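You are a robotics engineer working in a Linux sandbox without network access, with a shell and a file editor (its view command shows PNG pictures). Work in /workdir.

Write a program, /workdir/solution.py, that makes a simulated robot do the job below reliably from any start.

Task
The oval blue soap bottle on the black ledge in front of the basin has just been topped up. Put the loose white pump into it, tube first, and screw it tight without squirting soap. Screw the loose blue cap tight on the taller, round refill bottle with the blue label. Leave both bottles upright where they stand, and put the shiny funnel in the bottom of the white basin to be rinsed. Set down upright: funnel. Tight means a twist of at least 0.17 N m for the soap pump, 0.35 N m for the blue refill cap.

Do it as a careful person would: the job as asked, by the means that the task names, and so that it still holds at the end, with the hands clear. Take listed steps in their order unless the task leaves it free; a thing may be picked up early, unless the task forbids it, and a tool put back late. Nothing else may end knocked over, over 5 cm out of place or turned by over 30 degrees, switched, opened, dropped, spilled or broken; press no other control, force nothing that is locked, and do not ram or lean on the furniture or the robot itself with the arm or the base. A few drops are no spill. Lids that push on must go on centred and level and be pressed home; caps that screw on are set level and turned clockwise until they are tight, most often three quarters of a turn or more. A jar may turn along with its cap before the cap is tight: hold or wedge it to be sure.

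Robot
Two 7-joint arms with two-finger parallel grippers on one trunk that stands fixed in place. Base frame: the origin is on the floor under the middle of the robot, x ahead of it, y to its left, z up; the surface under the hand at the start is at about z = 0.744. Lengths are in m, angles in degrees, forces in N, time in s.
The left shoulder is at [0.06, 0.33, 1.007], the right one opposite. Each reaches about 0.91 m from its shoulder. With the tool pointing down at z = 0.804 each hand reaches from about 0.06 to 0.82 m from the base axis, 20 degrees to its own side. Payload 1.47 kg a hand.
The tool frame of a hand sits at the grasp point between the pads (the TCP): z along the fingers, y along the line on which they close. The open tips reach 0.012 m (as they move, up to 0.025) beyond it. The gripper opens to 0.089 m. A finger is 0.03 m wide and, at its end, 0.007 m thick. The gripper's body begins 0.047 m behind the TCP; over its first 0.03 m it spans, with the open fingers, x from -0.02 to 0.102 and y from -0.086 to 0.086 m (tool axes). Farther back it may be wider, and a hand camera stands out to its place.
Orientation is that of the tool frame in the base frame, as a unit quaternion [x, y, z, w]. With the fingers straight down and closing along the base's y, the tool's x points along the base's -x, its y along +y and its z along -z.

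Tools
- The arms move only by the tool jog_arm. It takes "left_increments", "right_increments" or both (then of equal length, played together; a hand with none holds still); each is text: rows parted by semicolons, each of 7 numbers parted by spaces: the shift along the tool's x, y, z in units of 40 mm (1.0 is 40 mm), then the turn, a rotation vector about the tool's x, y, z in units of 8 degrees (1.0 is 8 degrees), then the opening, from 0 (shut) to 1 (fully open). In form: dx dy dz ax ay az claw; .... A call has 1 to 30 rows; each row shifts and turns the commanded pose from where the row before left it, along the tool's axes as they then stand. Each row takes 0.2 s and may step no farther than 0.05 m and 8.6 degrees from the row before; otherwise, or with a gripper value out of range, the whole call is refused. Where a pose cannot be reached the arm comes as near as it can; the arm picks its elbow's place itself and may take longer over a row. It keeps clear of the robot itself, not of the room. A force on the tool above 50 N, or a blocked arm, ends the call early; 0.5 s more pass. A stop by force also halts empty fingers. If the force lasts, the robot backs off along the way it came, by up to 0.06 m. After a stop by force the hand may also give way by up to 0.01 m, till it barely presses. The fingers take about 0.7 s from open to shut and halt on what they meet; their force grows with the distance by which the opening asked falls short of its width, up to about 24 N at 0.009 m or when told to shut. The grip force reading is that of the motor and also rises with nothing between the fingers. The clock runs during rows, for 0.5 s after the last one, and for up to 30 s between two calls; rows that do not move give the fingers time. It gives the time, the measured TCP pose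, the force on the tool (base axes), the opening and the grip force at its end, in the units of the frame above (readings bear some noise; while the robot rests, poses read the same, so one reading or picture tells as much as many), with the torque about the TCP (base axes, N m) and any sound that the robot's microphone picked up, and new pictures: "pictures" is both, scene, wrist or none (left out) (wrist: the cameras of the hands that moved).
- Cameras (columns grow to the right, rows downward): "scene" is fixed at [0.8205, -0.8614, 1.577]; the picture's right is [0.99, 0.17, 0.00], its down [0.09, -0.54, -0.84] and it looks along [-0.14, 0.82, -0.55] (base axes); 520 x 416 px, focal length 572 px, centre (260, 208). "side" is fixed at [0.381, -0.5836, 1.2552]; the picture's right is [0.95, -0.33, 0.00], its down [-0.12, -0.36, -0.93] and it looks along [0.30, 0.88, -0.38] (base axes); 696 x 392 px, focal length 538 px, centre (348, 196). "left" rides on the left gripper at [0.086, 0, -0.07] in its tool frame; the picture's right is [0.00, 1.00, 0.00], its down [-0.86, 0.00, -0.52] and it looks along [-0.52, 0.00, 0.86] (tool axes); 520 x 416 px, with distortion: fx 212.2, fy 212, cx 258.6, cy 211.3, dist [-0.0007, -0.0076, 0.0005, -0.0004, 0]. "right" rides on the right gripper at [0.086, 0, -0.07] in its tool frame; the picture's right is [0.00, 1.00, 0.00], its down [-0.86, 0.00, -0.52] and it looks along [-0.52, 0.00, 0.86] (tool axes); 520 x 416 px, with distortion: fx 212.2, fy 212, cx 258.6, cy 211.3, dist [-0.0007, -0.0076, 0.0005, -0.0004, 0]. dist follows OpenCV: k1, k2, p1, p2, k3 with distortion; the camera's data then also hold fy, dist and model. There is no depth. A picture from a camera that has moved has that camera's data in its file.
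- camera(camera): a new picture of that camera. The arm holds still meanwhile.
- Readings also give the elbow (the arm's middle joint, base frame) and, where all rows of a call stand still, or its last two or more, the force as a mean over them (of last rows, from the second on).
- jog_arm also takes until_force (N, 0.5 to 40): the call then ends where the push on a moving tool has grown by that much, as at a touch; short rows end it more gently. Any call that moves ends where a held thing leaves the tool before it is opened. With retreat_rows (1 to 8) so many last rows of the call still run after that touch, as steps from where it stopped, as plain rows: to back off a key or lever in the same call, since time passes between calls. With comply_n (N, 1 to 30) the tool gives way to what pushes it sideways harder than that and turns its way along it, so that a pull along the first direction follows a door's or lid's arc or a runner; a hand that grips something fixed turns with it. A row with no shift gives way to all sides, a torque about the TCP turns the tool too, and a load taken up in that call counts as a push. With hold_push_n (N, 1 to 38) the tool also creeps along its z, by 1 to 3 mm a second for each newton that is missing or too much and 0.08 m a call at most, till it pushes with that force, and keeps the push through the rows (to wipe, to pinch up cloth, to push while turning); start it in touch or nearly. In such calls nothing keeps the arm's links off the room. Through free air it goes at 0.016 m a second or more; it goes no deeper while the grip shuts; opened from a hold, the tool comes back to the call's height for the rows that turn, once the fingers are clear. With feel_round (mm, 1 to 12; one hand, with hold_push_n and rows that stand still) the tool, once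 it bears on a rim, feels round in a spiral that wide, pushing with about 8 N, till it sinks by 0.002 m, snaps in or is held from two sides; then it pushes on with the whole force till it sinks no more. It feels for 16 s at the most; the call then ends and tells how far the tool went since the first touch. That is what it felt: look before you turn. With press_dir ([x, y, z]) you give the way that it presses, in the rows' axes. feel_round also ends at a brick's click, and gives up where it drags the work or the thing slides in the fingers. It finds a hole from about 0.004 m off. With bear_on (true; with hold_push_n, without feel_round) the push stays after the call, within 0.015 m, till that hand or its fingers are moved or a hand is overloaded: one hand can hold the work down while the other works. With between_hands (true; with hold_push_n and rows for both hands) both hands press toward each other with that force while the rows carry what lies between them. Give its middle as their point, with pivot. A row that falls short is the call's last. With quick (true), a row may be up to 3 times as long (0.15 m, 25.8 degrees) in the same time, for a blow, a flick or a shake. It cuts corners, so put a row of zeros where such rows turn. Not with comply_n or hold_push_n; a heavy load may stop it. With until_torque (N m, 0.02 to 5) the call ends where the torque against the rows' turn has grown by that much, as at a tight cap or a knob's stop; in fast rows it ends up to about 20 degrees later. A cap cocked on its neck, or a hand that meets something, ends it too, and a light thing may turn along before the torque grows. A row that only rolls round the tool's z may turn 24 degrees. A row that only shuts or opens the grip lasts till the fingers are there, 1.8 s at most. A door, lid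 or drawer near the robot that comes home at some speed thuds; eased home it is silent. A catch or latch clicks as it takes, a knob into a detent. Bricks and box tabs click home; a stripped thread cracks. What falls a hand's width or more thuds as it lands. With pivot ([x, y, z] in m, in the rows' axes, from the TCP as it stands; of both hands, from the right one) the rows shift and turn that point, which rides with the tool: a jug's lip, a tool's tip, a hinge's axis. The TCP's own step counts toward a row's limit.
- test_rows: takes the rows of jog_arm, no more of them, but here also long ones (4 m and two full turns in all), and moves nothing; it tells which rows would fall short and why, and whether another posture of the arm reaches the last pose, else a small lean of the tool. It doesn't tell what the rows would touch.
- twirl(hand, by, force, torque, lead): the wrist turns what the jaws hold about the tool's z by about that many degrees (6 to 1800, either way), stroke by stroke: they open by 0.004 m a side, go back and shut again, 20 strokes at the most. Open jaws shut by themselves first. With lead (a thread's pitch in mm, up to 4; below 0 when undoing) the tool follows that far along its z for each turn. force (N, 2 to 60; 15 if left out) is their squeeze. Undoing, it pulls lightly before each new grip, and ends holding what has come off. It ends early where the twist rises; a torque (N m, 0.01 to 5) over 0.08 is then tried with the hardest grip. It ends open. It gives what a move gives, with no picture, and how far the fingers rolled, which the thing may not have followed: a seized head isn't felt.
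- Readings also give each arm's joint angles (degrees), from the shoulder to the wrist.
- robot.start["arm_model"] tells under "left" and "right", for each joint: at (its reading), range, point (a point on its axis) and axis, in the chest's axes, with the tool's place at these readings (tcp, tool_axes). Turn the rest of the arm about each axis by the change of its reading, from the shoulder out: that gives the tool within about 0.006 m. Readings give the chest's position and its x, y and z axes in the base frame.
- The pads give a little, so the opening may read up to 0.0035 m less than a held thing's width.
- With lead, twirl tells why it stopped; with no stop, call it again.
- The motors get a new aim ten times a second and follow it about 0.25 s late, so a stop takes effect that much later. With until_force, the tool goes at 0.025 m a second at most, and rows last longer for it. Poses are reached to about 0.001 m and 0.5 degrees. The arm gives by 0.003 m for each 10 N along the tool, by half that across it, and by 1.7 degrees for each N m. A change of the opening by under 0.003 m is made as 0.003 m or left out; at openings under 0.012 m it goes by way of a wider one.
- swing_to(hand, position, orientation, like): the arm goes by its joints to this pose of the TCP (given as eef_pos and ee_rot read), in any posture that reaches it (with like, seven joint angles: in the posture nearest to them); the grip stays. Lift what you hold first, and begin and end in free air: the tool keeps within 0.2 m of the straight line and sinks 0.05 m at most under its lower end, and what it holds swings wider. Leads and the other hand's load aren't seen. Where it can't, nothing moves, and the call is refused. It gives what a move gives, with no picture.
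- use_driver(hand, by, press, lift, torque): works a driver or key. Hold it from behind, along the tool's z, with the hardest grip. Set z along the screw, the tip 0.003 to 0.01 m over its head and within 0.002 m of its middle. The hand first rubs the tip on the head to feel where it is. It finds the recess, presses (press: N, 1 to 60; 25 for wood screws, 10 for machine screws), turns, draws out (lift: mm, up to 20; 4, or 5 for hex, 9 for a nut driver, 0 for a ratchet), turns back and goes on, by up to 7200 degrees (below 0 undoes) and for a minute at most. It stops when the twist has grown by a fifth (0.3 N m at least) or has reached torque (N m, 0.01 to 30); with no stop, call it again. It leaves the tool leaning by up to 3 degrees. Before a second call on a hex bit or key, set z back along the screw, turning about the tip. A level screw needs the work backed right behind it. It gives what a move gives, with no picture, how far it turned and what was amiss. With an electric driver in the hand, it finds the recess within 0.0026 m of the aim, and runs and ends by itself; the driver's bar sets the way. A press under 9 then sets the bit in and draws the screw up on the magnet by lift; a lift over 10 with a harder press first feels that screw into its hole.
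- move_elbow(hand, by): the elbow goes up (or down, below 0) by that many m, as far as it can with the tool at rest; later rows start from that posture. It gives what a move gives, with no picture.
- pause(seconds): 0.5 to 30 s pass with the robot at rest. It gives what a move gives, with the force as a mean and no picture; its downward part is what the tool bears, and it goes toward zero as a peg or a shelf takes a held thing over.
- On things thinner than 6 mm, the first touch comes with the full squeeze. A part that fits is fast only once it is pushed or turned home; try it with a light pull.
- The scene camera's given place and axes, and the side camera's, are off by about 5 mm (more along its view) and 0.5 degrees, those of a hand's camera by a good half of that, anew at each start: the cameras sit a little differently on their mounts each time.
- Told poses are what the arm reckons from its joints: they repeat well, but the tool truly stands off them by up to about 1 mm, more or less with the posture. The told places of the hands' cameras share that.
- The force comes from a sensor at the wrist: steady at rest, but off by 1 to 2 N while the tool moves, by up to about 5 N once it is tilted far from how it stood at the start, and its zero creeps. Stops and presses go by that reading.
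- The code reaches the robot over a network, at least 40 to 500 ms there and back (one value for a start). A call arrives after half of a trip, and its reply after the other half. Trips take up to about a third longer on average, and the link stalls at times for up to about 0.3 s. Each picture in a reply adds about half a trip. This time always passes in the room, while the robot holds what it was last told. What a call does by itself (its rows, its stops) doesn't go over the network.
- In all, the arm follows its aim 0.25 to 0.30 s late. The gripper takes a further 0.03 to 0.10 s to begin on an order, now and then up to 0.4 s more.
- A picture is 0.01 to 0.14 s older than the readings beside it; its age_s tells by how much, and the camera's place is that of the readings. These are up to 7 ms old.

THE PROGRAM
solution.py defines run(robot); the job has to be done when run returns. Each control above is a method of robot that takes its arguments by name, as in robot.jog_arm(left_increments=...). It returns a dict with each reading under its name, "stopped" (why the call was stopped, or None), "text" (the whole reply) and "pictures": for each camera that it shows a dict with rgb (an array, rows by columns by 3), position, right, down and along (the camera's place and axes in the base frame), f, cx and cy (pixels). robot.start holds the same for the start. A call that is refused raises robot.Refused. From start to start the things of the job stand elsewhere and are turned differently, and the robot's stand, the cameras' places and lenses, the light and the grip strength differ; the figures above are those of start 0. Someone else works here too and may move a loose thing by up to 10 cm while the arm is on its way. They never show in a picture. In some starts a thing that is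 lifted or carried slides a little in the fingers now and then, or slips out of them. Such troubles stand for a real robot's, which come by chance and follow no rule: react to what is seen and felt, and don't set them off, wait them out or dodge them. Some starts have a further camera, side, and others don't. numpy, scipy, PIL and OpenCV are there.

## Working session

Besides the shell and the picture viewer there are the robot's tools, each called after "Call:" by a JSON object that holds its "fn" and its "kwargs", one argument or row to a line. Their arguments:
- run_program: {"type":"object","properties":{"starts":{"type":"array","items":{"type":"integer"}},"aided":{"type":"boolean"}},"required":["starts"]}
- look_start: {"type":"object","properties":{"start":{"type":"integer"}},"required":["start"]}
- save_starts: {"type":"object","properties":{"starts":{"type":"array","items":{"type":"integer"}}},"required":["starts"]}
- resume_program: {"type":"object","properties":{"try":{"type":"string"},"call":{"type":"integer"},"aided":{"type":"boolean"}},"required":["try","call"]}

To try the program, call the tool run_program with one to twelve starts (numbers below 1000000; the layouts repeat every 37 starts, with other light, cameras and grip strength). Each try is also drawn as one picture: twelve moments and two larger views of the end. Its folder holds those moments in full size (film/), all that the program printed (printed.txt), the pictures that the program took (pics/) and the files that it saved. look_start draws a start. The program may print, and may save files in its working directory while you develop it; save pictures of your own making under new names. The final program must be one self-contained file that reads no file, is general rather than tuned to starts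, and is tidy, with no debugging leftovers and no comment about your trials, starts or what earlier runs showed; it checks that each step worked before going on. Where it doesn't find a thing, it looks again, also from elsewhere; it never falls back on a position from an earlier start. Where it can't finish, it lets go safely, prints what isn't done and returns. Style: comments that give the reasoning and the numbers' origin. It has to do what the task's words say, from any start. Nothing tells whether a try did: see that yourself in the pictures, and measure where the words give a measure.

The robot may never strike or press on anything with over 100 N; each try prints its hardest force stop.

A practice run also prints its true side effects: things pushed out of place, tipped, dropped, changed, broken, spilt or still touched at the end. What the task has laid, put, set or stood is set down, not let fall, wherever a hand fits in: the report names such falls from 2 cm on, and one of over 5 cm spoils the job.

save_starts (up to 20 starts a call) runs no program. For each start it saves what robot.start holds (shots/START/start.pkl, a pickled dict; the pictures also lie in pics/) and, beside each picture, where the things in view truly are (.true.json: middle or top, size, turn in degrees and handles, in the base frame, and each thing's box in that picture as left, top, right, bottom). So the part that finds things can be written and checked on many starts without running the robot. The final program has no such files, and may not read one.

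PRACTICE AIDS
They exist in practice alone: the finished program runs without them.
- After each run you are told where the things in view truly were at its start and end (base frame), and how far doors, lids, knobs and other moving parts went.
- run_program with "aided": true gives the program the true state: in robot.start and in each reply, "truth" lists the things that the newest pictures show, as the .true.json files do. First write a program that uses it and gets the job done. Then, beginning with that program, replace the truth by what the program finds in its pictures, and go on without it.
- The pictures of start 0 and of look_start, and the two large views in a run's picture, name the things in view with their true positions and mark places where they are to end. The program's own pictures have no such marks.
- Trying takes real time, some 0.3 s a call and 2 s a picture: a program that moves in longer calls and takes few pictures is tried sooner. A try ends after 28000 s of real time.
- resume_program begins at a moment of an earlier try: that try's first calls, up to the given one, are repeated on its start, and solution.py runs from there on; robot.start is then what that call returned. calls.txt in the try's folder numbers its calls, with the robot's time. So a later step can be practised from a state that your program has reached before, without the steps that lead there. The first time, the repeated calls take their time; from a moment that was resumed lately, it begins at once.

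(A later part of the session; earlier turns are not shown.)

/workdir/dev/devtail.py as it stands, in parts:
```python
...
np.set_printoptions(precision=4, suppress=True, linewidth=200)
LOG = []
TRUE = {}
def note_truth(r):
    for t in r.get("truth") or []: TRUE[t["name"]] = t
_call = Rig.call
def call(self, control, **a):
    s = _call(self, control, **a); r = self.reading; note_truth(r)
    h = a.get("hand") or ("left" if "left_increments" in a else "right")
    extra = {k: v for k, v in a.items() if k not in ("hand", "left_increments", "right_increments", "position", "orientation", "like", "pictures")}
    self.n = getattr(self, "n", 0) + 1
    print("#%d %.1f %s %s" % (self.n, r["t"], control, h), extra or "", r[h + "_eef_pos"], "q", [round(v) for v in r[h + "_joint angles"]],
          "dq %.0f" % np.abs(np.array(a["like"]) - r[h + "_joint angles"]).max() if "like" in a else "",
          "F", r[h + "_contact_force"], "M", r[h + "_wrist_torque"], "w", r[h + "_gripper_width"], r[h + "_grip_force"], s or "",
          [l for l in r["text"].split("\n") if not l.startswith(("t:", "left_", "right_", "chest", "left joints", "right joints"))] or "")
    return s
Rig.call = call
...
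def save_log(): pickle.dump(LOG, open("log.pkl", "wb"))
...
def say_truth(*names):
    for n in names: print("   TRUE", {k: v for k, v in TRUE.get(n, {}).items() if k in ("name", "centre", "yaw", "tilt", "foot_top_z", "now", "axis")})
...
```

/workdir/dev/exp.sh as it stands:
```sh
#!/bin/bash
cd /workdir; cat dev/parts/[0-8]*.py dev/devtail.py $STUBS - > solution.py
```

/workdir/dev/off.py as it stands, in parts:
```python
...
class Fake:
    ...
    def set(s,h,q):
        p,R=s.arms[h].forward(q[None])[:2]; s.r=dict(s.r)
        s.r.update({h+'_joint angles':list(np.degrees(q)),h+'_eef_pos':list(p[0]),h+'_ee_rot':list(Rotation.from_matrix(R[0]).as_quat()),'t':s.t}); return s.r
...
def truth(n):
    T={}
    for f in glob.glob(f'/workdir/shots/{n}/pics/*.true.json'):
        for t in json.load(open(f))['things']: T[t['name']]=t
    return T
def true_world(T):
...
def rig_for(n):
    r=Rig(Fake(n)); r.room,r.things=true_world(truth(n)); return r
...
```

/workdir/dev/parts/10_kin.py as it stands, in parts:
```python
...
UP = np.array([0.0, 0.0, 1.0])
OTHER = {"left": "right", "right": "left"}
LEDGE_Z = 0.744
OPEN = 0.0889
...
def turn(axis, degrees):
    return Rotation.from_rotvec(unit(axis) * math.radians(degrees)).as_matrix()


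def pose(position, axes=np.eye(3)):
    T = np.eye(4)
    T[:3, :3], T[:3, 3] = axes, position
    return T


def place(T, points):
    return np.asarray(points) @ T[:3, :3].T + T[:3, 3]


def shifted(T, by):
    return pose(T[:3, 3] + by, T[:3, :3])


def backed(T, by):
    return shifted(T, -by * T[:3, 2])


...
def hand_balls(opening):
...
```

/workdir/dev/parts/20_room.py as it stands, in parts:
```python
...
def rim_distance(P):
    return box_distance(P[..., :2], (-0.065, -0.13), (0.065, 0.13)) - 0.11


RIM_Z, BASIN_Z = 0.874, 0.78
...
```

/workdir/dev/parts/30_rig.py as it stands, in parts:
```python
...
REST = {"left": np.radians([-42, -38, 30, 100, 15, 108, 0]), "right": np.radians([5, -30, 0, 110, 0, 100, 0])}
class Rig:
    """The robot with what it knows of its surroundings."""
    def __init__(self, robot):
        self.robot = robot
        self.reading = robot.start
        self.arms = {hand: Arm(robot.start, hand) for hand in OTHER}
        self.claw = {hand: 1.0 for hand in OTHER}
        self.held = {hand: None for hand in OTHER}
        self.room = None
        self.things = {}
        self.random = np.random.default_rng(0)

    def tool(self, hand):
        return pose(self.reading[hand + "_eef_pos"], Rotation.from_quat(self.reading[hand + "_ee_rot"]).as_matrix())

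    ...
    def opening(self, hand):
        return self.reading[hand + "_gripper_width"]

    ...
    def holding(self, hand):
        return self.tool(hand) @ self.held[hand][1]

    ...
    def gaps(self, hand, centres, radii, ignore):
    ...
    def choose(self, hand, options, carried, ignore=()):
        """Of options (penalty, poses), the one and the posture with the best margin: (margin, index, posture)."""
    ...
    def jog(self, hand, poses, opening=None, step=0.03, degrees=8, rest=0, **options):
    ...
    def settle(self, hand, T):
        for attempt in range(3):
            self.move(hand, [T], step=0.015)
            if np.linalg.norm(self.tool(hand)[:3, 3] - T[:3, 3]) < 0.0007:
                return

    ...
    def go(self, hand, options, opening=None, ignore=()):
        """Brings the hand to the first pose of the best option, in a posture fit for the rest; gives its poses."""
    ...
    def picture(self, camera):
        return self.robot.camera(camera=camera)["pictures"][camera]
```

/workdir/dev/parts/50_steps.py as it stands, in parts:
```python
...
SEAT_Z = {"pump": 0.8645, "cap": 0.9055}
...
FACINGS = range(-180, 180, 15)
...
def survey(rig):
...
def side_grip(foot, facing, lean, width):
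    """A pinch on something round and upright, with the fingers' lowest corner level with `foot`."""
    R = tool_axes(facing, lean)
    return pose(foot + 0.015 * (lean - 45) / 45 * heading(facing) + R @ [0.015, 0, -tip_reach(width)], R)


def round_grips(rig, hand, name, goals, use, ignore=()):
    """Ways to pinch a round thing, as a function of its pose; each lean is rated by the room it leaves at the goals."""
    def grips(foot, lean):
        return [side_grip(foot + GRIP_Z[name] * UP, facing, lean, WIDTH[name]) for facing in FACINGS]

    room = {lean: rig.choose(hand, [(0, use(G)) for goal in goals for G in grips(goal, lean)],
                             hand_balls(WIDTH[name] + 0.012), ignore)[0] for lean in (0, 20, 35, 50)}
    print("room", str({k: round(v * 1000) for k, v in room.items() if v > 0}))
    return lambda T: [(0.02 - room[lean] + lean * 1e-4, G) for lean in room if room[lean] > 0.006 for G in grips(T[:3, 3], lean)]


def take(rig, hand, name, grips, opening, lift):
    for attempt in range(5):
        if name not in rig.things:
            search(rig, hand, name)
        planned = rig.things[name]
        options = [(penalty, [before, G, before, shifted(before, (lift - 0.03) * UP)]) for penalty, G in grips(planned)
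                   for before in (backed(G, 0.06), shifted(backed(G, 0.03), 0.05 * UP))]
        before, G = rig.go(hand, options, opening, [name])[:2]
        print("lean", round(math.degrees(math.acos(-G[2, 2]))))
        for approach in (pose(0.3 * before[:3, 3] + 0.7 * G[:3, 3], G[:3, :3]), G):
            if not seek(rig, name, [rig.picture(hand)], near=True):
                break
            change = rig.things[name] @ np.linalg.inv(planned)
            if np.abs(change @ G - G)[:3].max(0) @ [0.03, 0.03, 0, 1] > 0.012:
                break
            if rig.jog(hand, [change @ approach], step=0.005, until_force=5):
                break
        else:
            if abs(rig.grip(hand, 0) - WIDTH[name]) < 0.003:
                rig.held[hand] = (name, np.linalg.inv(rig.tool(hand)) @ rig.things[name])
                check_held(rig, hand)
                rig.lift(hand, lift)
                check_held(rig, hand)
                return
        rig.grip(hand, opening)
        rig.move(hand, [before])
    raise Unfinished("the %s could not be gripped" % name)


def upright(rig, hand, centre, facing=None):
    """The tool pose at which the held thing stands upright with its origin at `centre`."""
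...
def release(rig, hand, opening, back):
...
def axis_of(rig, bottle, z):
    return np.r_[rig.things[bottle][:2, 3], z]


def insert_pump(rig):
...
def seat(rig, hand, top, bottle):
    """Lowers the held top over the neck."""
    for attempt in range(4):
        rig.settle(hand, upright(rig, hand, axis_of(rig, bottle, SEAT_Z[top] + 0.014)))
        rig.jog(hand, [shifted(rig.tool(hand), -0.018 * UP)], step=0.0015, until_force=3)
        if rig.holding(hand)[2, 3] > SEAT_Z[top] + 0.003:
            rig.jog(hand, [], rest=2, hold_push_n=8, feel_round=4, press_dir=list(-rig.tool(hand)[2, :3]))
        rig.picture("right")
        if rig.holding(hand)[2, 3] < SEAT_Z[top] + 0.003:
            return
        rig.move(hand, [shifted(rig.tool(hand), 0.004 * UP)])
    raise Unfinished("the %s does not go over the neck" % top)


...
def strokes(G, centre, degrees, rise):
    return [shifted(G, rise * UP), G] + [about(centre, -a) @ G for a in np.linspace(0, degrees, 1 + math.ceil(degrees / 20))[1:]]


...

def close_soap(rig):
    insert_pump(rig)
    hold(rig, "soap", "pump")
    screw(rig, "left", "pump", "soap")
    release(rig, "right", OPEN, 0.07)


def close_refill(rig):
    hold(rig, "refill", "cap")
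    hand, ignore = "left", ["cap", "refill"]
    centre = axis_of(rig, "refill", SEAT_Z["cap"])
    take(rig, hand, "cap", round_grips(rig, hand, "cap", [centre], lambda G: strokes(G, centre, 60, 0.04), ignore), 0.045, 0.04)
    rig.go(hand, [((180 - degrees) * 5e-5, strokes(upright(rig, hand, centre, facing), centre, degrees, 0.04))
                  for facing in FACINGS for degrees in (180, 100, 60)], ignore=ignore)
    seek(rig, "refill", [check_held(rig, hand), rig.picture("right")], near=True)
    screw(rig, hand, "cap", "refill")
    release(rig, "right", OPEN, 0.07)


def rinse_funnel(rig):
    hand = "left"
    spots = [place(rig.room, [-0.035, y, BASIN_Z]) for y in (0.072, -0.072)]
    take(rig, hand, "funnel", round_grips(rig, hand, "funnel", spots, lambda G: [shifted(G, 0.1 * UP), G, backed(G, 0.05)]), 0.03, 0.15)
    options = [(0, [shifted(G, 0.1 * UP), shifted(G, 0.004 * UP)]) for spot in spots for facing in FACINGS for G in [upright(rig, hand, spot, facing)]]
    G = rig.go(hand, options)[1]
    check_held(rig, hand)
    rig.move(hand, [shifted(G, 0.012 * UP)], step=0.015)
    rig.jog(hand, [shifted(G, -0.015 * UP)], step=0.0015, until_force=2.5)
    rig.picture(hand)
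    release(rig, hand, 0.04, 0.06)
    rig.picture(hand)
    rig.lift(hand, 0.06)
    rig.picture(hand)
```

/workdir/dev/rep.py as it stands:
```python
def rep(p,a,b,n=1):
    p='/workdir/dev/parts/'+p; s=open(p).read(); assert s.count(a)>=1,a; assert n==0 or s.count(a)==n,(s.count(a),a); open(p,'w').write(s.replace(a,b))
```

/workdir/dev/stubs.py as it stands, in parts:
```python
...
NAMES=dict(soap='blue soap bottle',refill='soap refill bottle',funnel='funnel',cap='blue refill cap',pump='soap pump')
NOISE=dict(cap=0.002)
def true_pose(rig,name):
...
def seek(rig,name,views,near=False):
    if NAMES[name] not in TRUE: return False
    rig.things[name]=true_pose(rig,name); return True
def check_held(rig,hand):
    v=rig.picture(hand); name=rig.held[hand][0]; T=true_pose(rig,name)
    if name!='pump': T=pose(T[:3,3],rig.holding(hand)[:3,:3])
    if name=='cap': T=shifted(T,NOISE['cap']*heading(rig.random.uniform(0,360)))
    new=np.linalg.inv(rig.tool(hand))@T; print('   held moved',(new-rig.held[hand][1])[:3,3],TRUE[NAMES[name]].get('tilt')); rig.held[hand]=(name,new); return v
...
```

```bash
cd /workdir; cat > /tmp/t.py <<'E'
__name__='x'
exec(open('/workdir/dev/plan.py').read())
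for n,xy in ((16,(-.175,.238)),(16,(-.2,.238)),(16,(-.268,.238)),(16,(-.175,.2)),(0,(-.175,.238)),(0,(-.268,.238)),(19,(-.175,.238)),(19,(-.268,.238))):
    r=rig_for(n); r.robot.set('left',REST['left']); r.reading=r.robot.set('right',REST['right'])
    r.things['funnel']=r.room@pose([*xy,LEDGE_Z]); r.things['pump']=pose(axis_of(r,'soap',.86),turn(UP,90)); del r.things['cap']
    for h in OTHER:
        out=[]
        for lean in (0,20,35,50,65):
            Gs=[side_grip(r.things['funnel'][:3,3]+.052*UP,f,lean,.0105) for f in FACINGS]
            o=[(0,[b,G,b,shifted(b,.12*UP)]) for G in Gs for b in (backed(G,.06),shifted(backed(G,.03),.05*UP))]
            m,i,q=r.choose(h,o,hand_balls(.03),['funnel']); 
            spots = [place(r.room, [-0.035, y, BASIN_Z]) for y in (0.072, -0.072)]
            m2=r.choose(h,[(0,[shifted(G,.1*UP),G,backed(G,.05)]) for s in spots for f in FACINGS for G in [side_grip(s+.052*UP,f,lean,.0105)]],hand_balls(.0225))[0]
            out.append('%d:%s/%d'%(lean,'%d@%d'%(m*1000,FACINGS[i//2]) if m>0 else '-',max(0,m2)*1000))
        print(n,xy,h,*out)
E
python /tmp/t.py
```

```text
16 (-0.175, 0.238) left 0:-/6 20:-/20 35:-/20 50:3@30/20 65:6@30/19
16 (-0.175, 0.238) right 0:-/0 20:-/0 35:-/10 50:-/15 65:-/0
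16 (-0.2, 0.238) left 0:-/6 20:-/20 35:-/20 50:9@45/20 65:10@45/19
16 (-0.2, 0.238) right 0:-/0 20:-/0 35:-/10 50:-/15 65:-/0
16 (-0.268, 0.238) left 0:-/6 20:-/20 35:-/20 50:19@90/20 65:16@75/19
16 (-0.268, 0.238) right 0:-/0 20:-/0 35:-/10 50:-/16 65:-/0
16 (-0.175, 0.2) left 0:-/6 20:-/20 35:-/20 50:-/20 65:-/19
16 (-0.175, 0.2) right 0:-/0 20:-/0 35:-/10 50:-/11 65:-/0
0 (-0.175, 0.238) left 0:-/0 20:-/0 35:-/9 50:3@30/9 65:6@30/0
0 (-0.175, 0.238) right 0:-/0 20:-/0 35:-/0 50:-/0 65:-/0
0 (-0.268, 0.238) left 0:-/0 20:-/0 35:-/9 50:19@90/9 65:15@75/0
0 (-0.268, 0.238) right 0:-/0 20:-/0 35:-/0 50:-/0 65:-/0
19 (-0.175, 0.238) left 0:-/7 20:-/20 35:-/20 50:3@30/20 65:6@30/17
19 (-0.175, 0.238) right 0:-/0 20:-/0 35:-/0 50:-/14 65:-/0
19 (-0.268, 0.238) left 0:-/7 20:-/20 35:-/20 50:19@90/20 65:16@75/17
19 (-0.268, 0.238) right 0:-/0 20:-/0 35:-/0 50:-/14 65:-/0
```

```bash
cd /workdir; cat > /tmp/t.py <<'E'
__name__='x'
exec(open('/workdir/dev/plan.py').read())
for n in range(20):
    room,th=true_world(truth(n)); f=th['funnel'][:2,3]-room[:2,3]; r=th['refill'][:2,3]-room[:2,3]; print(n,f,rim_distance(f).round(3),r,rim_distance(r).round(3),end=' | ' if n%2==0 else '\n')
for n,xy in ((16,(-.175,.238)),(16,(-.175,.2)),(16,(-.198,.17))):
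    r=rig_for(n); r.robot.set('left',REST['left']); r.reading=r.robot.set('right',REST['right'])
    r.things['funnel']=r.room@pose([*xy,LEDGE_Z]); r.things['pump']=pose(axis_of(r,'soap',.86),turn(UP,90)); del r.things['cap']
    h='left'
    for op in (.03,.022):
      for z in (.052,.062):
        out=[]
        for lean in (35,50,60,70,80):
            best=(-1,)
            for f in range(-30,100,5):
                G=side_grip(r.things['funnel'][:3,3]+z*UP,f,lean,.0105); b=hand_balls(op)
                C=np.array([place(T,b[:,:3]) for T in (G,backed(G,.03),backed(G,.06))]); g=r.gaps(h,C,b[:,3],['funnel'])
                best=max(best,(g.min(),f,g.min(0).argmin()))
            out.append('%d: %d@%d b%d'%(lean,best[0]*1000,*best[1:]))
        print(xy,op,z,*out,sep='  ')
E
python /tmp/t.py
```

```text
0 [-0.198  0.17 ] 0.029 [-0.26  -0.201] 0.098 | 1 [-0.223  0.213] 0.068 [-0.247 -0.188] 0.081
2 [-0.265  0.189] 0.099 [-0.231 -0.181] 0.064 | 3 [-0.204  0.204] 0.047 [-0.226 -0.257] 0.095
4 [-0.247  0.214] 0.09 [-0.242 -0.23 ] 0.093 | 5 [-0.188  0.194] 0.029 [-0.244 -0.244] 0.102
6 [-0.25   0.231] 0.101 [-0.235 -0.186] 0.069 | 7 [-0.259  0.21 ] 0.1 [-0.259 -0.254] 0.12
8 [-0.216  0.162] 0.044 [-0.23  -0.201] 0.07 | 9 [-0.268  0.184] 0.1 [-0.227 -0.22 ] 0.075
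10 [-0.231  0.209] 0.074 [-0.234 -0.251] 0.098 | 11 [-0.258  0.205] 0.097 [-0.256 -0.24 ] 0.11
12 [-0.235  0.228] 0.086 [-0.241 -0.247] 0.101 | 13 [-0.244  0.192] 0.079 [-0.234 -0.237] 0.09
14 [-0.262  0.179] 0.093 [-0.22 -0.24] 0.08 | 15 [-0.197  0.22 ] 0.05 [-0.221 -0.21 ] 0.065
16 [-0.175  0.238] 0.044 [-0.244 -0.257] 0.109 | 17 [-0.218  0.158] 0.046 [-0.247 -0.252] 0.109
18 [-0.267  0.228] 0.115 [-0.254 -0.234] 0.106 | 19 [-0.263  0.161] 0.09 [-0.243 -0.186] 0.077
(-0.175, 0.238)  0.03  0.052  35: -1@30 b17  50: 3@30 b17  60: 5@30 b17  70: 8@35 b6  80: 11@35 b6
(-0.175, 0.238)  0.03  0.062  35: -1@30 b17  50: 3@30 b17  60: 5@30 b17  70: 7@30 b17  80: 9@35 b6
(-0.175, 0.238)  0.022  0.052  35: 1@30 b17  50: 6@30 b17  60: 9@30 b17  70: 11@35 b6  80: 14@35 b13
(-0.175, 0.238)  0.022  0.062  35: 1@30 b17  50: 6@30 b17  60: 9@30 b17  70: 10@30 b17  80: 12@35 b6
(-0.175, 0.2)  0.03  0.052  35: 0@0 b2  50: 0@0 b2  60: 0@0 b2  70: 1@0 b2  80: 2@0 b2
(-0.175, 0.2)  0.03  0.062  35: -1@-5 b2  50: -2@0 b2  60: -1@0 b2  70: 0@0 b2  80: 0@0 b2
(-0.175, 0.2)  0.022  0.052  35: 1@0 b2  50: 1@0 b2  60: 2@0 b2  70: 2@0 b2  80: 4@0 b2
(-0.175, 0.2)  0.022  0.062  35: 0@0 b2  50: 0@0 b2  60: 0@0 b2  70: 0@0 b2  80: 2@0 b2
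(-0.198, 0.17)  0.03  0.052  35: 13@-5 b2  50: 13@-5 b2  60: 14@-5 b2  70: 15@-5 b2  80: 16@-5 b2
(-0.198, 0.17)  0.03  0.062  35: 13@-10 b2  50: 11@-5 b2  60: 12@-5 b2  70: 13@-5 b2  80: 14@-5 b2
(-0.198, 0.17)  0.022  0.052  35: 13@-5 b2  50: 13@-5 b2  60: 14@-5 b2  70: 15@-5 b2  80: 16@-5 b2
(-0.198, 0.17)  0.022  0.062  35: 13@-10 b2  50: 11@-5 b2  60: 12@-5 b2  70: 13@-5 b2  80: 14@-5 b2
```

```bash
cd /workdir; python - <<'E'
import sys,re; sys.path.insert(0,'dev')
from rep import rep
rep('50_steps.py','for lean in (0, 20, 35, 50)}','for lean in (0, 20, 35, 50, 60, 70)}')
rep('50_steps.py','''    spots = [place(rig.room, [-0.035, y, BASIN_Z]) for y in (0.072, -0.072)]''','''    spots = [place(rig.room, [x, y, BASIN_Z]) for x in (-0.03, 0.01) for y in (0.073, -0.073)]''')
rep('50_steps.py','backed(G, 0.05)]), 0.03, 0.15)','backed(G, 0.05)]), 0.024, 0.15)')
rep('50_steps.py','''def take(rig, hand, name, grips, opening, lift):
''','''def take(rig, hand, name, grips, opening, lift):
''')
rep('50_steps.py','''                rig.held[hand] = (name, np.linalg.inv(rig.tool(hand)) @ rig.things[name])
                check_held(rig, hand)
''','''                rig.held[hand] = (name, np.linalg.inv(rig.tool(hand)) @ rig.things[name])
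                rig.taken_from = rig.things[name]
                check_held(rig, hand)
''')
rep('50_steps.py','''def close_soap(rig):
    insert_pump(rig)
''','''def sits_on(rig, top, bottle):
    return top in rig.things and np.linalg.norm(rig.things[top][:3, 3] - axis_of(rig, bottle, SEAT_Z[top])) < 0.02


def close_soap(rig):
    if not sits_on(rig, "pump", "soap"):
        insert_pump(rig)
''')
rep('50_steps.py','''    take(rig, hand, "cap", round_grips(rig, hand, "cap", [centre], lambda G: strokes(G, centre, 60, 0.04), ignore), 0.045, 0.04)
    rig.go(hand, [((180 - degrees) * 5e-5, strokes(upright(rig, hand, centre, facing), centre, degrees, 0.04))
                  for facing in FACINGS for degrees in (180, 100, 60)], ignore=ignore)
    seek(rig, "refill", [check_held(rig, hand), rig.picture("right")], near=True)
''','''    if not sits_on(rig, "cap", "refill"):
        take(rig, hand, "cap", round_grips(rig, hand, "cap", [centre], lambda G: strokes(G, centre, 60, 0.04), ignore), 0.045, 0.04)
        rig.go(hand, [((180 - degrees) * 5e-5, strokes(upright(rig, hand, centre, facing), centre, degrees, 0.04))
                      for facing in FACINGS for degrees in (180, 100, 60)], ignore=ignore)
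        seek(rig, "refill", [check_held(rig, hand), rig.picture("right")], near=True)
''')
rep('50_steps.py','''        rig.settle(hand, upright(rig, hand, axis_of(rig, bottle, SEAT_Z[top] + 0.014)))
''','''        rig.settle(hand, upright(rig, hand, axis_of(rig, bottle, SEAT_Z[top] + 0.014)))
        rig.picture("right")
''')
rep('30_rig.py','''        self.things = {}
''','''        self.things = {}
        self.taken_from = None
''')
open('dev/parts/50_steps.py','a').write('''

def let_go(rig):
    for hand in OTHER:
        if rig.held[hand]:
            name, grip = rig.held[hand]
            rig.things[name] = rig.holding(hand)
            if not any(sits_on(rig, name, bottle) for top, bottle in (("pump", "soap"), ("cap", "refill")) if top == name):
                G = rig.taken_from @ np.linalg.inv(grip)
                rig.go(hand, [(0, [shifted(backed(G, 0.03), 0.04 * UP)])])
                rig.jog(hand, [shifted(G, 0.004 * UP), shifted(G, -0.004 * UP)], step=0.003, until_force=3)
        if rig.claw[hand] == 0:
            release(rig, hand, min(OPEN, max(0.03, rig.opening(hand) + 0.015)), 0.06)
''')
E
cat > dev/run_aided.py <<'E'

def run(robot):
    rig = Rig(robot); note_truth(robot.start)
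    t0=time.process_time()
    try:
        if 'basin' not in TRUE: rig.picture('scene')
        rig.room = pose(np.array(TRUE['basin']['top']) * [1, 1, 0])
        survey(rig)
        for step in (close_soap, close_refill, rinse_funnel):
            for attempt in range(3):
                print("== step", step.__name__, time.process_time()-t0)
                try:
                    step(rig); break
                except Unfinished as e:
                    print("!! UNFINISHED", e); rig.picture('left'); rig.picture('right'); rig.picture('scene'); say_truth(*NAMES.values())
                    let_go(rig)
    except Unfinished as e:
        print("!! GAVE UP", e)
    finally:
        print('cpu',time.process_time()-t0)
        save_log()
        print(' '*1500)
E
python - <<'E'
s=open('/workdir/dev/stubs.py').read()
s=s.replace("    rig.things[name]=true_pose(rig,name); return True","""    T=true_pose(rig,name)
    if name in rig.things and np.abs(T-rig.things[name])[:3,3].max()>0.003: print('!! MOVED',name,(T-rig.things[name])[:3,3],TRUE[NAMES[name]])
    rig.things[name]=T; return True""")
s=s.replace("NOISE=dict(cap=0.002)","NOISE=dict(cap=0.0)")
open('/workdir/dev/stubs.py','w').write(s)
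E
python dev/plan.py 16 0 | cut -c1-300;  STUBS=dev/stubs.py dev/exp.sh < dev/run_aided.py
```

```text
16 [0.766 0.22 ] ok short 0 t 289 hops 46 cpu 16.4 lean 11|280|190|123|room {0: 20, 20: 20, 35: 20, 50: 20, 60: 20, 70: 20}|lean 35|80|210|190|123|room {0: 4, 20: 20, 35: 20, 50: 20, 60: 20, 70: 20}|<take:funnel 6>|lean 50
0 [0.916 0.17 ] ok short 0 t 308 hops 66 cpu 20.8 <take:pump 4>|lean 25|270|160|123|room {20: 17, 35: 20, 50: 19, 60: 20, 70: 20}|lean 35|110|130|130|130|room {35: 7, 50: 14, 60: 8}|lean 50
```

Call:
{"fn": "run_program", "kwargs": {
  "starts": [2,3,5,6,7,8,16,19],
  "aided": true
}}

```text
start 2: the program ran to its end; ended at 315 s after 216 calls; force stops 0; side effects: none; picture: runs/024_start2/film.png
truly, at the start (base frame, m): blue soap bottle middle [0.616, 0.207, 0.805], turned -96.0 degrees; soap refill bottle middle [0.635, 0.039, 0.83], turned 126.0 degrees; funnel middle [0.601, 0.409, 0.783], turned -22.0 degrees; basin top [0.866, 0.22, 0.78], turned -90.0 degrees; blue refill cap middle [0.6, 0.29, 0.753], turned -90.0 degrees; soap pump head middle [0.604, 0.089, 0.755], slid to -0.0 (shut 0.0, open 0.011); soap pump middle [0.638, 0.165, 0.758], turned -19.0 degrees
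truly, at the end (base frame, m): blue soap bottle middle [0.616, 0.206, 0.805], turned -96.0 degrees; soap refill bottle middle [0.635, 0.04, 0.83], turned 127.0 degrees; funnel middle [0.833, 0.287, 0.82], turned -137.0 degrees; basin top [0.866, 0.22, 0.78], turned -90.0 degrees; blue refill cap middle [0.635, 0.04, 0.91], turned -143.0 degrees; tap knob middle [0.969, 0.216, 1.034], turned to 0.0 degrees (shut 0.0, open 90.0); soap pump head middle [0.614, 0.215, 0.895], slid to -0.0 (shut 0.0, open 0.011); soap pump middle [0.616, 0.206, 0.813], turned -167.0 degrees
truly, parts that move: soap pump head slides from 0 (shut) to 11 (open) mm: -0 at the start, -0 to -0 on the way, -0 at the end; spare pump head slides from 0 (shut) to 11 (open) mm: -0 at the start, -0 to -0 on the way, -0 at the end; tap knob turns from 0 (shut) to 90 (open) degrees: 0 at the start, 0 to 0 on the way, 0 at the end
0.2, 0.2] M [0.01, 0.02, 0.03] w 0.01 27.5  
#210 309.8 jog_arm left {'until_force': 2.5} [0.8316, 0.294, 0.8708] q [2, 48, -3, 73, 37, 32, -57]  F [0.4, -0.2, 0.7] M [0.01, -0.01, 0.0] w 0.01 28.6 stopped in row 7 (left hand): the force on the tool changed by as much as was asked; the commanded pose now lies on the row's line, as far along as the tool got ["stopped in row 7 (left hand): the force on the tool changed by as much as was asked; the commanded pose now lies on the row's line, as far along as the tool got"]
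#211 snap left 
#212 311.1 jog_arm left  [0.8316, 0.294, 0.8708] q [2, 48, -3, 73, 37, 32, -57]  F [0.0, 0.0, 0.1] M [-0.01, 0.02, 0.01] w 0.04 0.0  
#213 312.3 jog_arm left  [0.8013, 0.311, 0.9198] q [1, 38, -3, 82, 37, 33, -58]  F [0.0, 0.0, 0.1] M [-0.01, 0.01, 0.01] w 0.04 0.0  
#214 snap left 
#215 314.8 jog_arm left  [0.8016, 0.3108, 0.9888] q [4, 34, -7, 80, 31, 38, -46]  F [0.1, -0.1, -0.4] M [-0.01, 0.0, 0.02] w 0.04 0.1  
#216 snap left 
cpu 15.896380903999999

start 3: the program ran to its end; ended at 331 s after 214 calls; force stops 0; side effects: none; picture: runs/024_start3/film.png
truly, at the start (base frame, m): blue soap bottle middle [0.566, 0.257, 0.805], turned -96.0 degrees; soap refill bottle middle [0.59, 0.013, 0.83], turned 55.0 degrees; funnel middle [0.612, 0.474, 0.783], turned -117.0 degrees; basin top [0.816, 0.27, 0.78], turned -90.0 degrees; blue refill cap middle [0.55, 0.34, 0.753], turned -90.0 degrees; soap pump middle [0.588, 0.215, 0.758], turned -19.0 degrees; soap pump head middle [0.554, 0.139, 0.755], slid to -0.0 (shut 0.0, open 0.011); spare pump head middle [0.571, -0.351, 0.895], slid to -0.0 (shut 0.0, open 0.011); spare pump middle [0.58, -0.35, 0.813], turned -82.0 degrees; clear spare bottle middle [0.58, -0.35, 0.805], turned -82.0 degrees
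truly, at the end (base frame, m): blue soap bottle middle [0.567, 0.257, 0.805], turned -96.0 degrees; soap refill bottle middle [0.59, 0.013, 0.83], turned 54.0 degrees; funnel middle [0.791, 0.199, 0.82], turned 121.0 degrees; basin top [0.816, 0.27, 0.78], turned -90.0 degrees; blue refill cap middle [0.59, 0.013, 0.91], turned -68.0 degrees; tap knob middle [0.919, 0.266, 1.034], turned to 0.0 degrees (shut 0.0, open 90.0); soap pump head middle [0.562, 0.264, 0.895], slid to -0.0 (shut 0.0, open 0.011); soap pump middle [0.567, 0.257, 0.813], turned -146.0 degrees; spare pump middle [0.58, -0.35, 0.813], turned -82.0 degrees; clear spare bottle middle [0.58, -0.35, 0.805], turned -82.0 degrees; spare pump head middle [0.571, -0.351, 0.895], slid to -0.0 (shut 0.0, open 0.011); bar of soap middle [0.695, -0.335, 0.759], turned -80.0 degrees; soap dish middle [0.85, -0.335, 0.756], turned 0.0 degrees
truly, parts that move: soap pump head slides from 0 (shut) to 11 (open) mm: -0 at the start, -0 to -0 on the way, -0 at the end; spare pump head slides from 0 (shut) to 11 (open) mm: -0 at the start, -0 to -0 on the way, -0 at the end; tap knob turns from 0 (shut) to 90 (open) degrees: 0 at the start, 0 to 0 on the way, 0 at the end
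, -0.13] w 0.0104 27.6  
#208 326.1 jog_arm left {'until_force': 2.5} [0.7842, 0.206, 0.8569] q [-4, 61, -5, 63, 81, 75, -121]  F [0.8, 0.7, -0.7] M [-0.09, 0.04, -0.11] w 0.0104 28.0 stopped in row 12 (left hand): the force on the tool changed by as much as was asked; the commanded pose now lies on the row's line, as far along as the tool got ["stopped in row 12 (left hand): the force on the tool changed by as much as was asked; the commanded pose now lies on the row's line, as far along as the tool got"]
#209 snap left 
#210 327.4 jog_arm left  [0.7839, 0.207, 0.8571] q [-4, 61, -5, 63, 81, 75, -121]  F [0.9, 0.5, -0.6] M [-0.05, 0.05, -0.13] w 0.0403 0.1  
#211 328.5 jog_arm left  [0.7684, 0.2602, 0.8774] q [-9, 57, -6, 66, 79, 79, -122]  F [0.9, 0.2, -0.8] M [-0.05, 0.05, -0.12] w 0.0403 0.0  
#212 snap left 
#213 331.2 jog_arm left  [0.7689, 0.2515, 0.9467] q [-8, 48, -5, 72, 79, 77, -117]  F [0.9, 0.5, -0.8] M [-0.06, 0.04, -0.12] w 0.0403 0.1  
#214 snap left 
cpu 11.059284748

start 5: the program ran to its end; ended at 345 s after 231 calls; force stops 0; side effects: none; picture: runs/024_start5/film.png
truly, at the start (base frame, m): blue soap bottle middle [0.616, 0.207, 0.805], turned -96.0 degrees; soap refill bottle middle [0.622, -0.024, 0.83], turned -129.0 degrees; funnel middle [0.678, 0.414, 0.783], turned 106.0 degrees; basin top [0.866, 0.22, 0.78], turned -90.0 degrees; blue refill cap middle [0.6, 0.29, 0.753], turned -90.0 degrees
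truly, at the end (base frame, m): blue soap bottle middle [0.617, 0.206, 0.805], turned -96.0 degrees; soap refill bottle middle [0.621, -0.022, 0.83], turned -128.0 degrees; funnel middle [0.841, 0.3, 0.821], turned 61.0 degrees; basin top [0.866, 0.22, 0.78], turned -90.0 degrees; blue refill cap middle [0.621, -0.022, 0.91], turned -144.0 degrees; tap knob middle [0.969, 0.216, 1.034], turned to 0.0 degrees (shut 0.0, open 90.0); soap pump head middle [0.614, 0.214, 0.895], slid to -0.0 (shut 0.0, open 0.011); soap pump middle [0.617, 0.206, 0.813], turned -160.0 degrees
truly, parts that move: spare pump head slides from 0 (shut) to 11 (open) mm: -0 at the start, -0 to -0 on the way, -0 at the end; tap knob turns from 0 (shut) to 90 (open) degrees: 0 at the start, 0 to 0 on the way, 0 at the end; soap pump head slides from 0 (shut) to 11 (open) mm: -0 at the start, -0 to -0 on the way, -0 at the end
12, 0.14] w 0.0109 27.7  
#225 340.2 jog_arm left {'until_force': 2.5} [0.8321, 0.295, 0.8638] q [4, 50, -6, 72, 40, 33, -58]  F [-2.6, -1.6, 2.6] M [0.26, -0.12, 0.16] w 0.0109 27.9 stopped in row 12 (left hand): the force on the tool changed by as much as was asked; the commanded pose now lies on the row's line, as far along as the tool got ["stopped in row 12 (left hand): the force on the tool changed by as much as was asked; the commanded pose now lies on the row's line, as far along as the tool got"]
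#226 snap left 
#227 341.3 jog_arm left  [0.8321, 0.295, 0.8638] q [4, 50, -6, 72, 40, 33, -58]  F [-2.6, -1.4, 2.2] M [0.25, -0.12, 0.16] w 0.0396 0.0  
#228 342.7 jog_arm left  [0.8025, 0.3121, 0.9134] q [4, 39, -7, 81, 40, 35, -59]  F [-2.4, -1.4, 2.3] M [0.25, -0.09, 0.14] w 0.0396 0.0  
#229 snap left 
#230 345.2 jog_arm left  [0.8023, 0.3083, 0.9828] q [6, 35, -10, 78, 35, 41, -51]  F [-2.7, -1.5, 2.0] M [0.25, -0.14, 0.16] w 0.0396 0.0  
#231 snap left 
cpu 21.137317585999998

start 6: the program ran to its end; ended at 361 s after 241 calls; force stops 0; side effects: none; picture: runs/024_start6/film.png
truly, at the start (base frame, m): blue soap bottle middle [0.666, 0.157, 0.805], turned -96.0 degrees; soap refill bottle middle [0.681, -0.016, 0.83], turned -98.0 degrees; funnel middle [0.666, 0.401, 0.783], turned -157.0 degrees; basin top [0.916, 0.17, 0.78], turned -90.0 degrees; blue refill cap middle [0.65, 0.24, 0.753], turned -90.0 degrees; soap pump head middle [0.654, 0.04, 0.755], slid to -0.0 (shut 0.0, open 0.011)
truly, at the end (base frame, m): blue soap bottle middle [0.667, 0.157, 0.805], turned -96.0 degrees; soap refill bottle middle [0.683, -0.016, 0.83], turned -100.0 degrees; funnel middle [0.888, 0.249, 0.821], turned 99.0 degrees; basin top [0.916, 0.17, 0.78], turned -90.0 degrees; blue refill cap middle [0.683, -0.016, 0.91], turned -115.0 degrees; tap knob middle [1.019, 0.166, 1.034], turned to 0.0 degrees (shut 0.0, open 90.0); soap pump head middle [0.665, 0.165, 0.895], slid to -0.0 (shut 0.0, open 0.011); soap pump middle [0.667, 0.157, 0.813], turned -168.0 degrees; spare pump middle [0.68, -0.45, 0.813], turned -82.0 degrees; spare pump head middle [0.672, -0.451, 0.895], slid to -0.0 (shut 0.0, open 0.011)
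truly, parts that move: soap pump head slides from 0 (shut) to 11 (open) mm: -0 at the start, -0 to -0 on the way, -0 at the end; spare pump head slides from 0 (shut) to 11 (open) mm: -0 at the start, -0 to -0 on the way, -0 at the end; tap knob turns from 0 (shut) to 90 (open) degrees: 0 at the start, 0 to 0 on the way, 0 at the end
0.06, 0.12] w 0.0108 28.0  
#235 355.4 jog_arm left {'until_force': 2.5} [0.8797, 0.2472, 0.8625] q [14, 60, -19, 62, 78, 30, -80]  F [0.6, -1.9, 0.2] M [0.18, 0.05, 0.15] w 0.0108 27.6 stopped in row 11 (left hand): the force on the tool changed by as much as was asked; the commanded pose now lies on the row's line, as far along as the tool got ["stopped in row 11 (left hand): the force on the tool changed by as much as was asked; the commanded pose now lies on the row's line, as far along as the tool got"]
#236 snap left 
#237 356.6 jog_arm left  [0.8797, 0.2472, 0.8625] q [14, 60, -19, 62, 78, 30, -80]  F [0.8, -1.8, -0.4] M [0.15, 0.02, 0.14] w 0.04 0.0  
#238 358.0 jog_arm left  [0.8393, 0.2691, 0.9015] q [15, 47, -18, 78, 80, 30, -86]  F [0.8, -1.8, -0.3] M [0.15, 0.05, 0.14] w 0.04 0.0  
#239 snap left 
#240 360.5 jog_arm left  [0.8404, 0.2697, 0.9706] q [16, 42, -22, 77, 71, 34, -76]  F [1.0, -1.7, -0.6] M [0.14, 0.03, 0.12] w 0.04 0.0  
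#241 snap left 
cpu 20.332855538999997

start 7: the program ran to its end; ended at 319 s after 209 calls; force stops 0; side effects: none; picture: runs/024_start7/film.png
truly, at the start (base frame, m): blue soap bottle middle [0.516, 0.207, 0.805], turned -96.0 degrees; soap refill bottle middle [0.507, -0.034, 0.83], turned -54.0 degrees; funnel middle [0.507, 0.43, 0.783], turned 43.0 degrees; basin top [0.766, 0.22, 0.78], turned -90.0 degrees; soap pump head middle [0.504, 0.089, 0.755], slid to -0.0 (shut 0.0, open 0.011); soap pump middle [0.538, 0.165, 0.758], turned -19.0 degrees; blue refill cap middle [0.5, 0.29, 0.753], turned -90.0 degrees
truly, at the end (base frame, m): blue soap bottle middle [0.518, 0.206, 0.805], turned -97.0 degrees; soap refill bottle middle [0.508, -0.035, 0.83], turned -54.0 degrees; funnel middle [0.744, 0.145, 0.821], turned -16.0 degrees; basin top [0.766, 0.22, 0.78], turned -90.0 degrees; blue refill cap middle [0.508, -0.035, 0.91], turned 157.0 degrees; tap knob middle [0.869, 0.216, 1.034], turned to 0.0 degrees (shut 0.0, open 90.0); soap pump head middle [0.514, 0.214, 0.895], slid to -0.0 (shut 0.0, open 0.011); soap pump middle [0.518, 0.206, 0.813], turned -158.0 degrees
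truly, parts that move: soap pump head slides from 0 (shut) to 11 (open) mm: -0 at the start, -0 to -0 on the way, -0 at the end; spare pump head slides from 0 (shut) to 11 (open) mm: -0 at the start, -0 to -0 on the way, -0 at the end; tap knob turns from 0 (shut) to 90 (open) degrees: 0 at the start, 0 to 0 on the way, 0 at the end
 0.01] w 0.0104 27.9  
#203 314.0 jog_arm left {'until_force': 2.5} [0.733, 0.1483, 0.8631] q [-131, -50, 130, 84, 56, 50, -46]  F [0.0, -0.3, 0.2] M [0.05, 0.0, 0.02] w 0.0104 28.2 stopped in row 12 (left hand): the force on the tool changed by as much as was asked; the commanded pose now lies on the row's line, as far along as the tool got ["stopped in row 12 (left hand): the force on the tool changed by as much as was asked; the commanded pose now lies on the row's line, as far along as the tool got"]
#204 snap left 
#205 315.1 jog_arm left  [0.7331, 0.1484, 0.8631] q [-131, -50, 130, 84, 56, 50, -46]  F [0.4, -0.1, 0.0] M [0.03, 0.04, 0.0] w 0.0396 0.1  
#206 316.5 jog_arm left  [0.7152, 0.1584, 0.9197] q [-127, -43, 125, 87, 52, 54, -45]  F [0.1, -0.3, 0.3] M [0.06, 0.01, 0.02] w 0.0396 0.1  
#207 snap left 
#208 319.0 jog_arm left  [0.7147, 0.1579, 0.9889] q [-126, -40, 121, 81, 48, 62, -41]  F [0.2, -0.2, 0.0] M [0.03, 0.01, 0.0] w 0.0396 0.1  
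#209 snap left 
cpu 16.856600625

start 8: the program ran to its end; ended at 331 s after 204 calls; force stops 0; side effects: none; picture: runs/024_start8/film.png
truly, at the start (base frame, m): blue soap bottle middle [0.516, 0.207, 0.805], turned -96.0 degrees; soap refill bottle middle [0.536, 0.019, 0.83], turned -118.0 degrees; funnel middle [0.55, 0.382, 0.783], turned 91.0 degrees; basin top [0.766, 0.22, 0.78], turned -90.0 degrees; blue refill cap middle [0.5, 0.29, 0.753], turned -90.0 degrees; soap pump head middle [0.504, 0.089, 0.755], slid to -0.0 (shut 0.0, open 0.011); soap pump middle [0.538, 0.165, 0.758], turned -19.0 degrees; tap knob middle [0.869, 0.216, 1.034], turned to 0.0 degrees (shut 0.0, open 90.0); spare pump head middle [0.521, -0.401, 0.895], slid to -0.0 (shut 0.0, open 0.011); spare pump middle [0.53, -0.4, 0.813], turned -82.0 degrees
truly, at the end (base frame, m): blue soap bottle middle [0.517, 0.207, 0.805], turned -97.0 degrees; soap refill bottle middle [0.537, 0.018, 0.83], turned -119.0 degrees; funnel middle [0.741, 0.152, 0.82], turned 46.0 degrees; basin top [0.766, 0.22, 0.78], turned -90.0 degrees; blue refill cap middle [0.537, 0.018, 0.91], turned -113.0 degrees; tap knob middle [0.869, 0.216, 1.034], turned to 0.0 degrees (shut 0.0, open 90.0); soap pump middle [0.517, 0.207, 0.813], turned -168.0 degrees; soap pump head middle [0.515, 0.215, 0.895], slid to -0.0 (shut 0.0, open 0.011); bar of soap middle [0.645, -0.385, 0.759], turned -80.0 degrees
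truly, parts that move: soap pump head slides from 0 (shut) to 11 (open) mm: -0 at the start, -0 to -0 on the way, -0 at the end; tap knob turns from 0 (shut) to 90 (open) degrees: 0 at the start, 0 to 0 on the way, 0 at the end; spare pump head slides from 0 (shut) to 11 (open) mm: -0 at the start, -0 to -0 on the way, -0 at the end
108 27.8  
#198 325.1 jog_arm left {'until_force': 2.5} [0.7333, 0.1478, 0.863] q [-131, -47, 135, 86, 45, 43, -25]  F [-0.1, -0.3, -0.3] M [0.01, 0.0, 0.01] w 0.0108 28.1 stopped in row 12 (left hand): the force on the tool changed by as much as was asked; the commanded pose now lies on the row's line, as far along as the tool got ["stopped in row 12 (left hand): the force on the tool changed by as much as was asked; the commanded pose now lies on the row's line, as far along as the tool got"]
#199 snap left 
#200 326.6 jog_arm left  [0.7335, 0.1481, 0.863] q [-131, -47, 135, 86, 45, 43, -25]  F [0.1, -0.2, -0.6] M [0.03, 0.0, 0.01] w 0.0396 0.1  
#201 327.9 jog_arm left  [0.7136, 0.1529, 0.9191] q [-126, -40, 130, 90, 42, 47, -23]  F [0.0, -0.5, -0.4] M [0.07, -0.01, 0.02] w 0.0396 0.0  
#202 snap left 
#203 330.8 jog_arm left  [0.7135, 0.1523, 0.9881] q [-126, -37, 126, 84, 36, 55, -19]  F [0.4, -0.8, -0.8] M [0.11, 0.03, 0.03] w 0.0396 0.1  
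#204 snap left 
cpu 12.673120167999999

start 16: the program ran to its end; ended at 407 s after 213 calls; force stops 0; side effects: none; picture: runs/024_start16/film.png
truly, at the start (base frame, m): blue soap bottle middle [0.516, 0.207, 0.805], turned -96.0 degrees; soap refill bottle middle [0.522, -0.037, 0.83], turned -40.0 degrees; funnel middle [0.591, 0.458, 0.783], turned -33.0 degrees; basin top [0.766, 0.22, 0.78], turned -90.0 degrees; blue refill cap middle [0.5, 0.29, 0.753], turned -90.0 degrees; soap pump head middle [0.504, 0.089, 0.755], slid to -0.0 (shut 0.0, open 0.011); soap pump middle [0.538, 0.165, 0.758], turned -19.0 degrees
truly, at the end (base frame, m): blue soap bottle middle [0.518, 0.206, 0.805], turned -94.0 degrees; soap refill bottle middle [0.523, -0.037, 0.83], turned -42.0 degrees; funnel middle [0.746, 0.291, 0.82], turned -17.0 degrees; basin top [0.766, 0.22, 0.78], turned -90.0 degrees; blue refill cap middle [0.523, -0.037, 0.91], turned -173.0 degrees; tap knob middle [0.869, 0.216, 1.034], turned to 0.0 degrees (shut 0.0, open 90.0); soap pump head middle [0.513, 0.213, 0.895], slid to -0.0 (shut 0.0, open 0.011); soap pump middle [0.518, 0.206, 0.813], turned -146.0 degrees
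truly, parts that move: soap pump head slides from 0 (shut) to 11 (open) mm: -0 at the start, -0 to -0 on the way, -0 at the end; spare pump head slides from 0 (shut) to 11 (open) mm: -0 at the start, -0 to -0 on the way, -0 at the end; tap knob turns from 0 (shut) to 90 (open) degrees: 0 at the start, 0 to 0 on the way, 0 at the end
12, 0.0] w 0.0108 28.3  
#207 399.8 jog_arm left {'until_force': 2.5} [0.7321, 0.2842, 0.8593] q [-4, 50, 35, 86, -92, 80, 125]  F [0.3, 0.2, -2.1] M [0.23, -0.08, 0.03] w 0.0108 28.0 stopped in row 12 (left hand): the force on the tool changed by as much as was asked; the commanded pose now lies on the row's line, as far along as the tool got ["stopped in row 12 (left hand): the force on the tool changed by as much as was asked; the commanded pose now lies on the row's line, as far along as the tool got"]
#208 snap left 
#209 401.7 jog_arm left  [0.7323, 0.2841, 0.8595] q [-4, 50, 35, 86, -92, 80, 125]  F [0.4, 0.3, -2.2] M [0.22, -0.08, 0.02] w 0.0396 0.1  
#210 403.1 jog_arm left  [0.7049, 0.2398, 0.8891] q [-1, 45, 37, 88, -88, 85, 126]  F [0.7, 1.0, -2.9] M [0.25, -0.11, 0.02] w 0.0396 0.0  
#211 snap left 
#212 406.4 jog_arm left  [0.7055, 0.2397, 0.9578] q [-3, 40, 40, 87, -85, 87, 119]  F [-0.1, 0.3, -2.7] M [0.28, -0.14, -0.02] w 0.0396 0.0  
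#213 snap left 
cpu 16.248958926

start 19: the program ran to its end; ended at 390 s after 192 calls; force stops 0; side effects: none; picture: runs/024_start19/film.png
truly, at the start (base frame, m): blue soap bottle middle [0.516, 0.257, 0.805], turned -96.0 degrees; soap refill bottle middle [0.523, 0.084, 0.83], turned 32.0 degrees; funnel middle [0.503, 0.431, 0.783], turned 9.0 degrees; basin top [0.766, 0.27, 0.78], turned -90.0 degrees; blue refill cap middle [0.5, 0.34, 0.753], turned -90.0 degrees; soap pump head middle [0.504, 0.139, 0.755], slid to -0.0 (shut 0.0, open 0.011); soap pump middle [0.538, 0.215, 0.758], turned -19.0 degrees
truly, at the end (base frame, m): blue soap bottle middle [0.517, 0.257, 0.805], turned -96.0 degrees; soap refill bottle middle [0.522, 0.085, 0.83], turned 31.0 degrees; funnel middle [0.742, 0.196, 0.82], turned -6.0 degrees; basin top [0.766, 0.27, 0.78], turned -90.0 degrees; blue refill cap middle [0.522, 0.085, 0.91], turned 171.0 degrees; tap knob middle [0.869, 0.266, 1.034], turned to 0.0 degrees (shut 0.0, open 90.0); soap pump middle [0.517, 0.257, 0.813], turned -167.0 degrees; soap pump head middle [0.515, 0.265, 0.895], slid to -0.0 (shut 0.0, open 0.011); spare pump middle [0.53, -0.35, 0.813], turned -82.0 degrees; clear spare bottle middle [0.53, -0.35, 0.805], turned -82.0 degrees; spare pump head middle [0.521, -0.351, 0.895], slid to -0.0 (shut 0.0, open 0.011)
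truly, parts that move: soap pump head slides from 0 (shut) to 11 (open) mm: -0 at the start, -0 to -0 on the way, -0 at the end; spare pump head slides from 0 (shut) to 11 (open) mm: -0 at the start, -0 to -0 on the way, -0 at the end; tap knob turns from 0 (shut) to 90 (open) degrees: 0 at the start, 0 to 0 on the way, 0 at the end
0109 28.1  
#186 381.3 jog_arm left {'until_force': 2.5} [0.7327, 0.1984, 0.863] q [-124, -65, 106, 85, 80, 67, -58]  F [0.3, 0.2, 0.5] M [-0.05, 0.05, -0.03] w 0.0109 27.7 stopped in row 12 (left hand): the force on the tool changed by as much as was asked; the commanded pose now lies on the row's line, as far along as the tool got ["stopped in row 12 (left hand): the force on the tool changed by as much as was asked; the commanded pose now lies on the row's line, as far along as the tool got"]
#187 snap left 
#188 383.4 jog_arm left  [0.7328, 0.1986, 0.863] q [-124, -65, 106, 85, 80, 67, -58]  F [0.3, 0.3, 0.3] M [-0.03, 0.04, -0.02] w 0.0395 0.1  
#189 385.0 jog_arm left  [0.7151, 0.2092, 0.9192] q [-121, -59, 101, 88, 76, 71, -58]  F [0.2, 0.1, 0.2] M [-0.02, 0.02, -0.02] w 0.0395 0.0  
#190 snap left 
#191 388.6 jog_arm left  [0.7152, 0.2096, 0.9888] q [-122, -55, 97, 82, 71, 77, -54]  F [0.4, -0.1, 0.3] M [0.01, 0.05, -0.02] w 0.0395 0.1  
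#192 snap left 
cpu 25.603945071000002
```

```bash
cd /workdir; cat > dev/events.sh <<'E'
#!/bin/bash
for d in "$@"; do f=$d/log.txt; [ -f $f ] || f=$d/printed.txt; echo "-- $d: $(grep -h '^stroke' $f | awk '{printf "%d/%s ", $2, $4}') $(grep -h '^lean' $f | tr '\n' ' ')"; grep -hE '^!!|leant|sound|thud|blocked' $f | cut -c1-230; grep -h 'held moved' $f | tr -d '[]' | awk '{m=sqrt($3*$3+$4*$4+$5*$5); if (m>0.0018) printf "   slid#%d %.1f %.1f %.1f tilt %s;", NR,$3*1000,$4*1000,$5*1000,$6} END {print ""}'; done
E
chmod +x dev/events.sh; dev/events.sh runs/024*
```

```text
-- runs/024_start16: 300/0.0 170/0.0 61/0.24 150/0.0 190/0.0 110/0.49  lean 5 lean 20 lean 60 

-- runs/024_start19: 270/0.0 262/0.24 119/0.0 209/0.0 118/0.49  lean 20 lean 35 lean 20 
   slid#3 1.3 -1.8 -0.3 tilt 0;
-- runs/024_start2: 260/0.0 210/0.0 60/0.24 109/0.0 180/0.0 153/0.52  lean 15 lean 35 lean 35 
   slid#10 0.5 -0.3 -6.5 tilt 4;   slid#13 -2.8 -0.3 7.9 tilt 1;
-- runs/024_start3: 290/0.0 169/0.0 71/0.25 230/0.0 190/0.0 24/0.48  lean 10 lean 20 lean 70 
   slid#5 -2.1 0.2 -2.6 tilt 3;   slid#10 0.7 1.3 -4.9 tilt 1;
-- runs/024_start5: 110/0.0 179/0.0 180/0.0 65/0.29 129/0.0 130/0.0 130/0.0 70/0.51  lean 16 lean 20 lean 35 

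-- runs/024_start6: 239/0.0 220/0.0 73/0.24 120/0.0 119/0.02 99/0.0 99/0.33 11/0.59  lean 21 lean 35 lean 50 

-- runs/024_start7: 289/0.0 170/0.0 72/0.23 129/0.0 299/-0.06 21/0.54  lean 11 lean 20 lean 20 
   slid#3 0.5 1.6 1.4 tilt 0;
-- runs/024_start8: 270/0.0 189/0.0 71/0.24 250/0.0 190/0.36 8/0.53  lean 21 lean 20 lean 20 
   slid#3 1.3 1.1 0.6 tilt 0;
```

```bash
cd /workdir; python - <<'E'
s=open('dev/devtail.py').read()
s=s.replace("LOG = []\n","""LOG = []
import builtins
_LOGF = open("log.txt", "w")
def print(*a):
    builtins.print(*a, file=_LOGF); _LOGF.flush()
    if str(a[0]).startswith(("!!", "Not done")): builtins.print(" ".join(map(str, a))[:150])
""",1)
s=s.replace("""[l for l in r["text"].split("\\n") if not l.startswith(("t:", "left_", "right_", "chest", "left joints", "right joints"))] or "")""","""[l for l in r["text"].split("\\n") if not l.startswith(("t:", "left_", "right_", "chest", "left joints", "right joints", "stopped in", "stops so"))] or "")""")
open('dev/devtail.py','w').write(s)
s=open('dev/run_aided.py').read().replace("        print(' '*1500)\n",""); open('dev/run_aided.py','w').write(s)
E
STUBS=dev/stubs.py dev/exp.sh < dev/run_aided.py; du -sh runs; df -h . | tail -1
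```

```text
727M	runs
/dev/vda        252G  2.2G   80G   3% /
```

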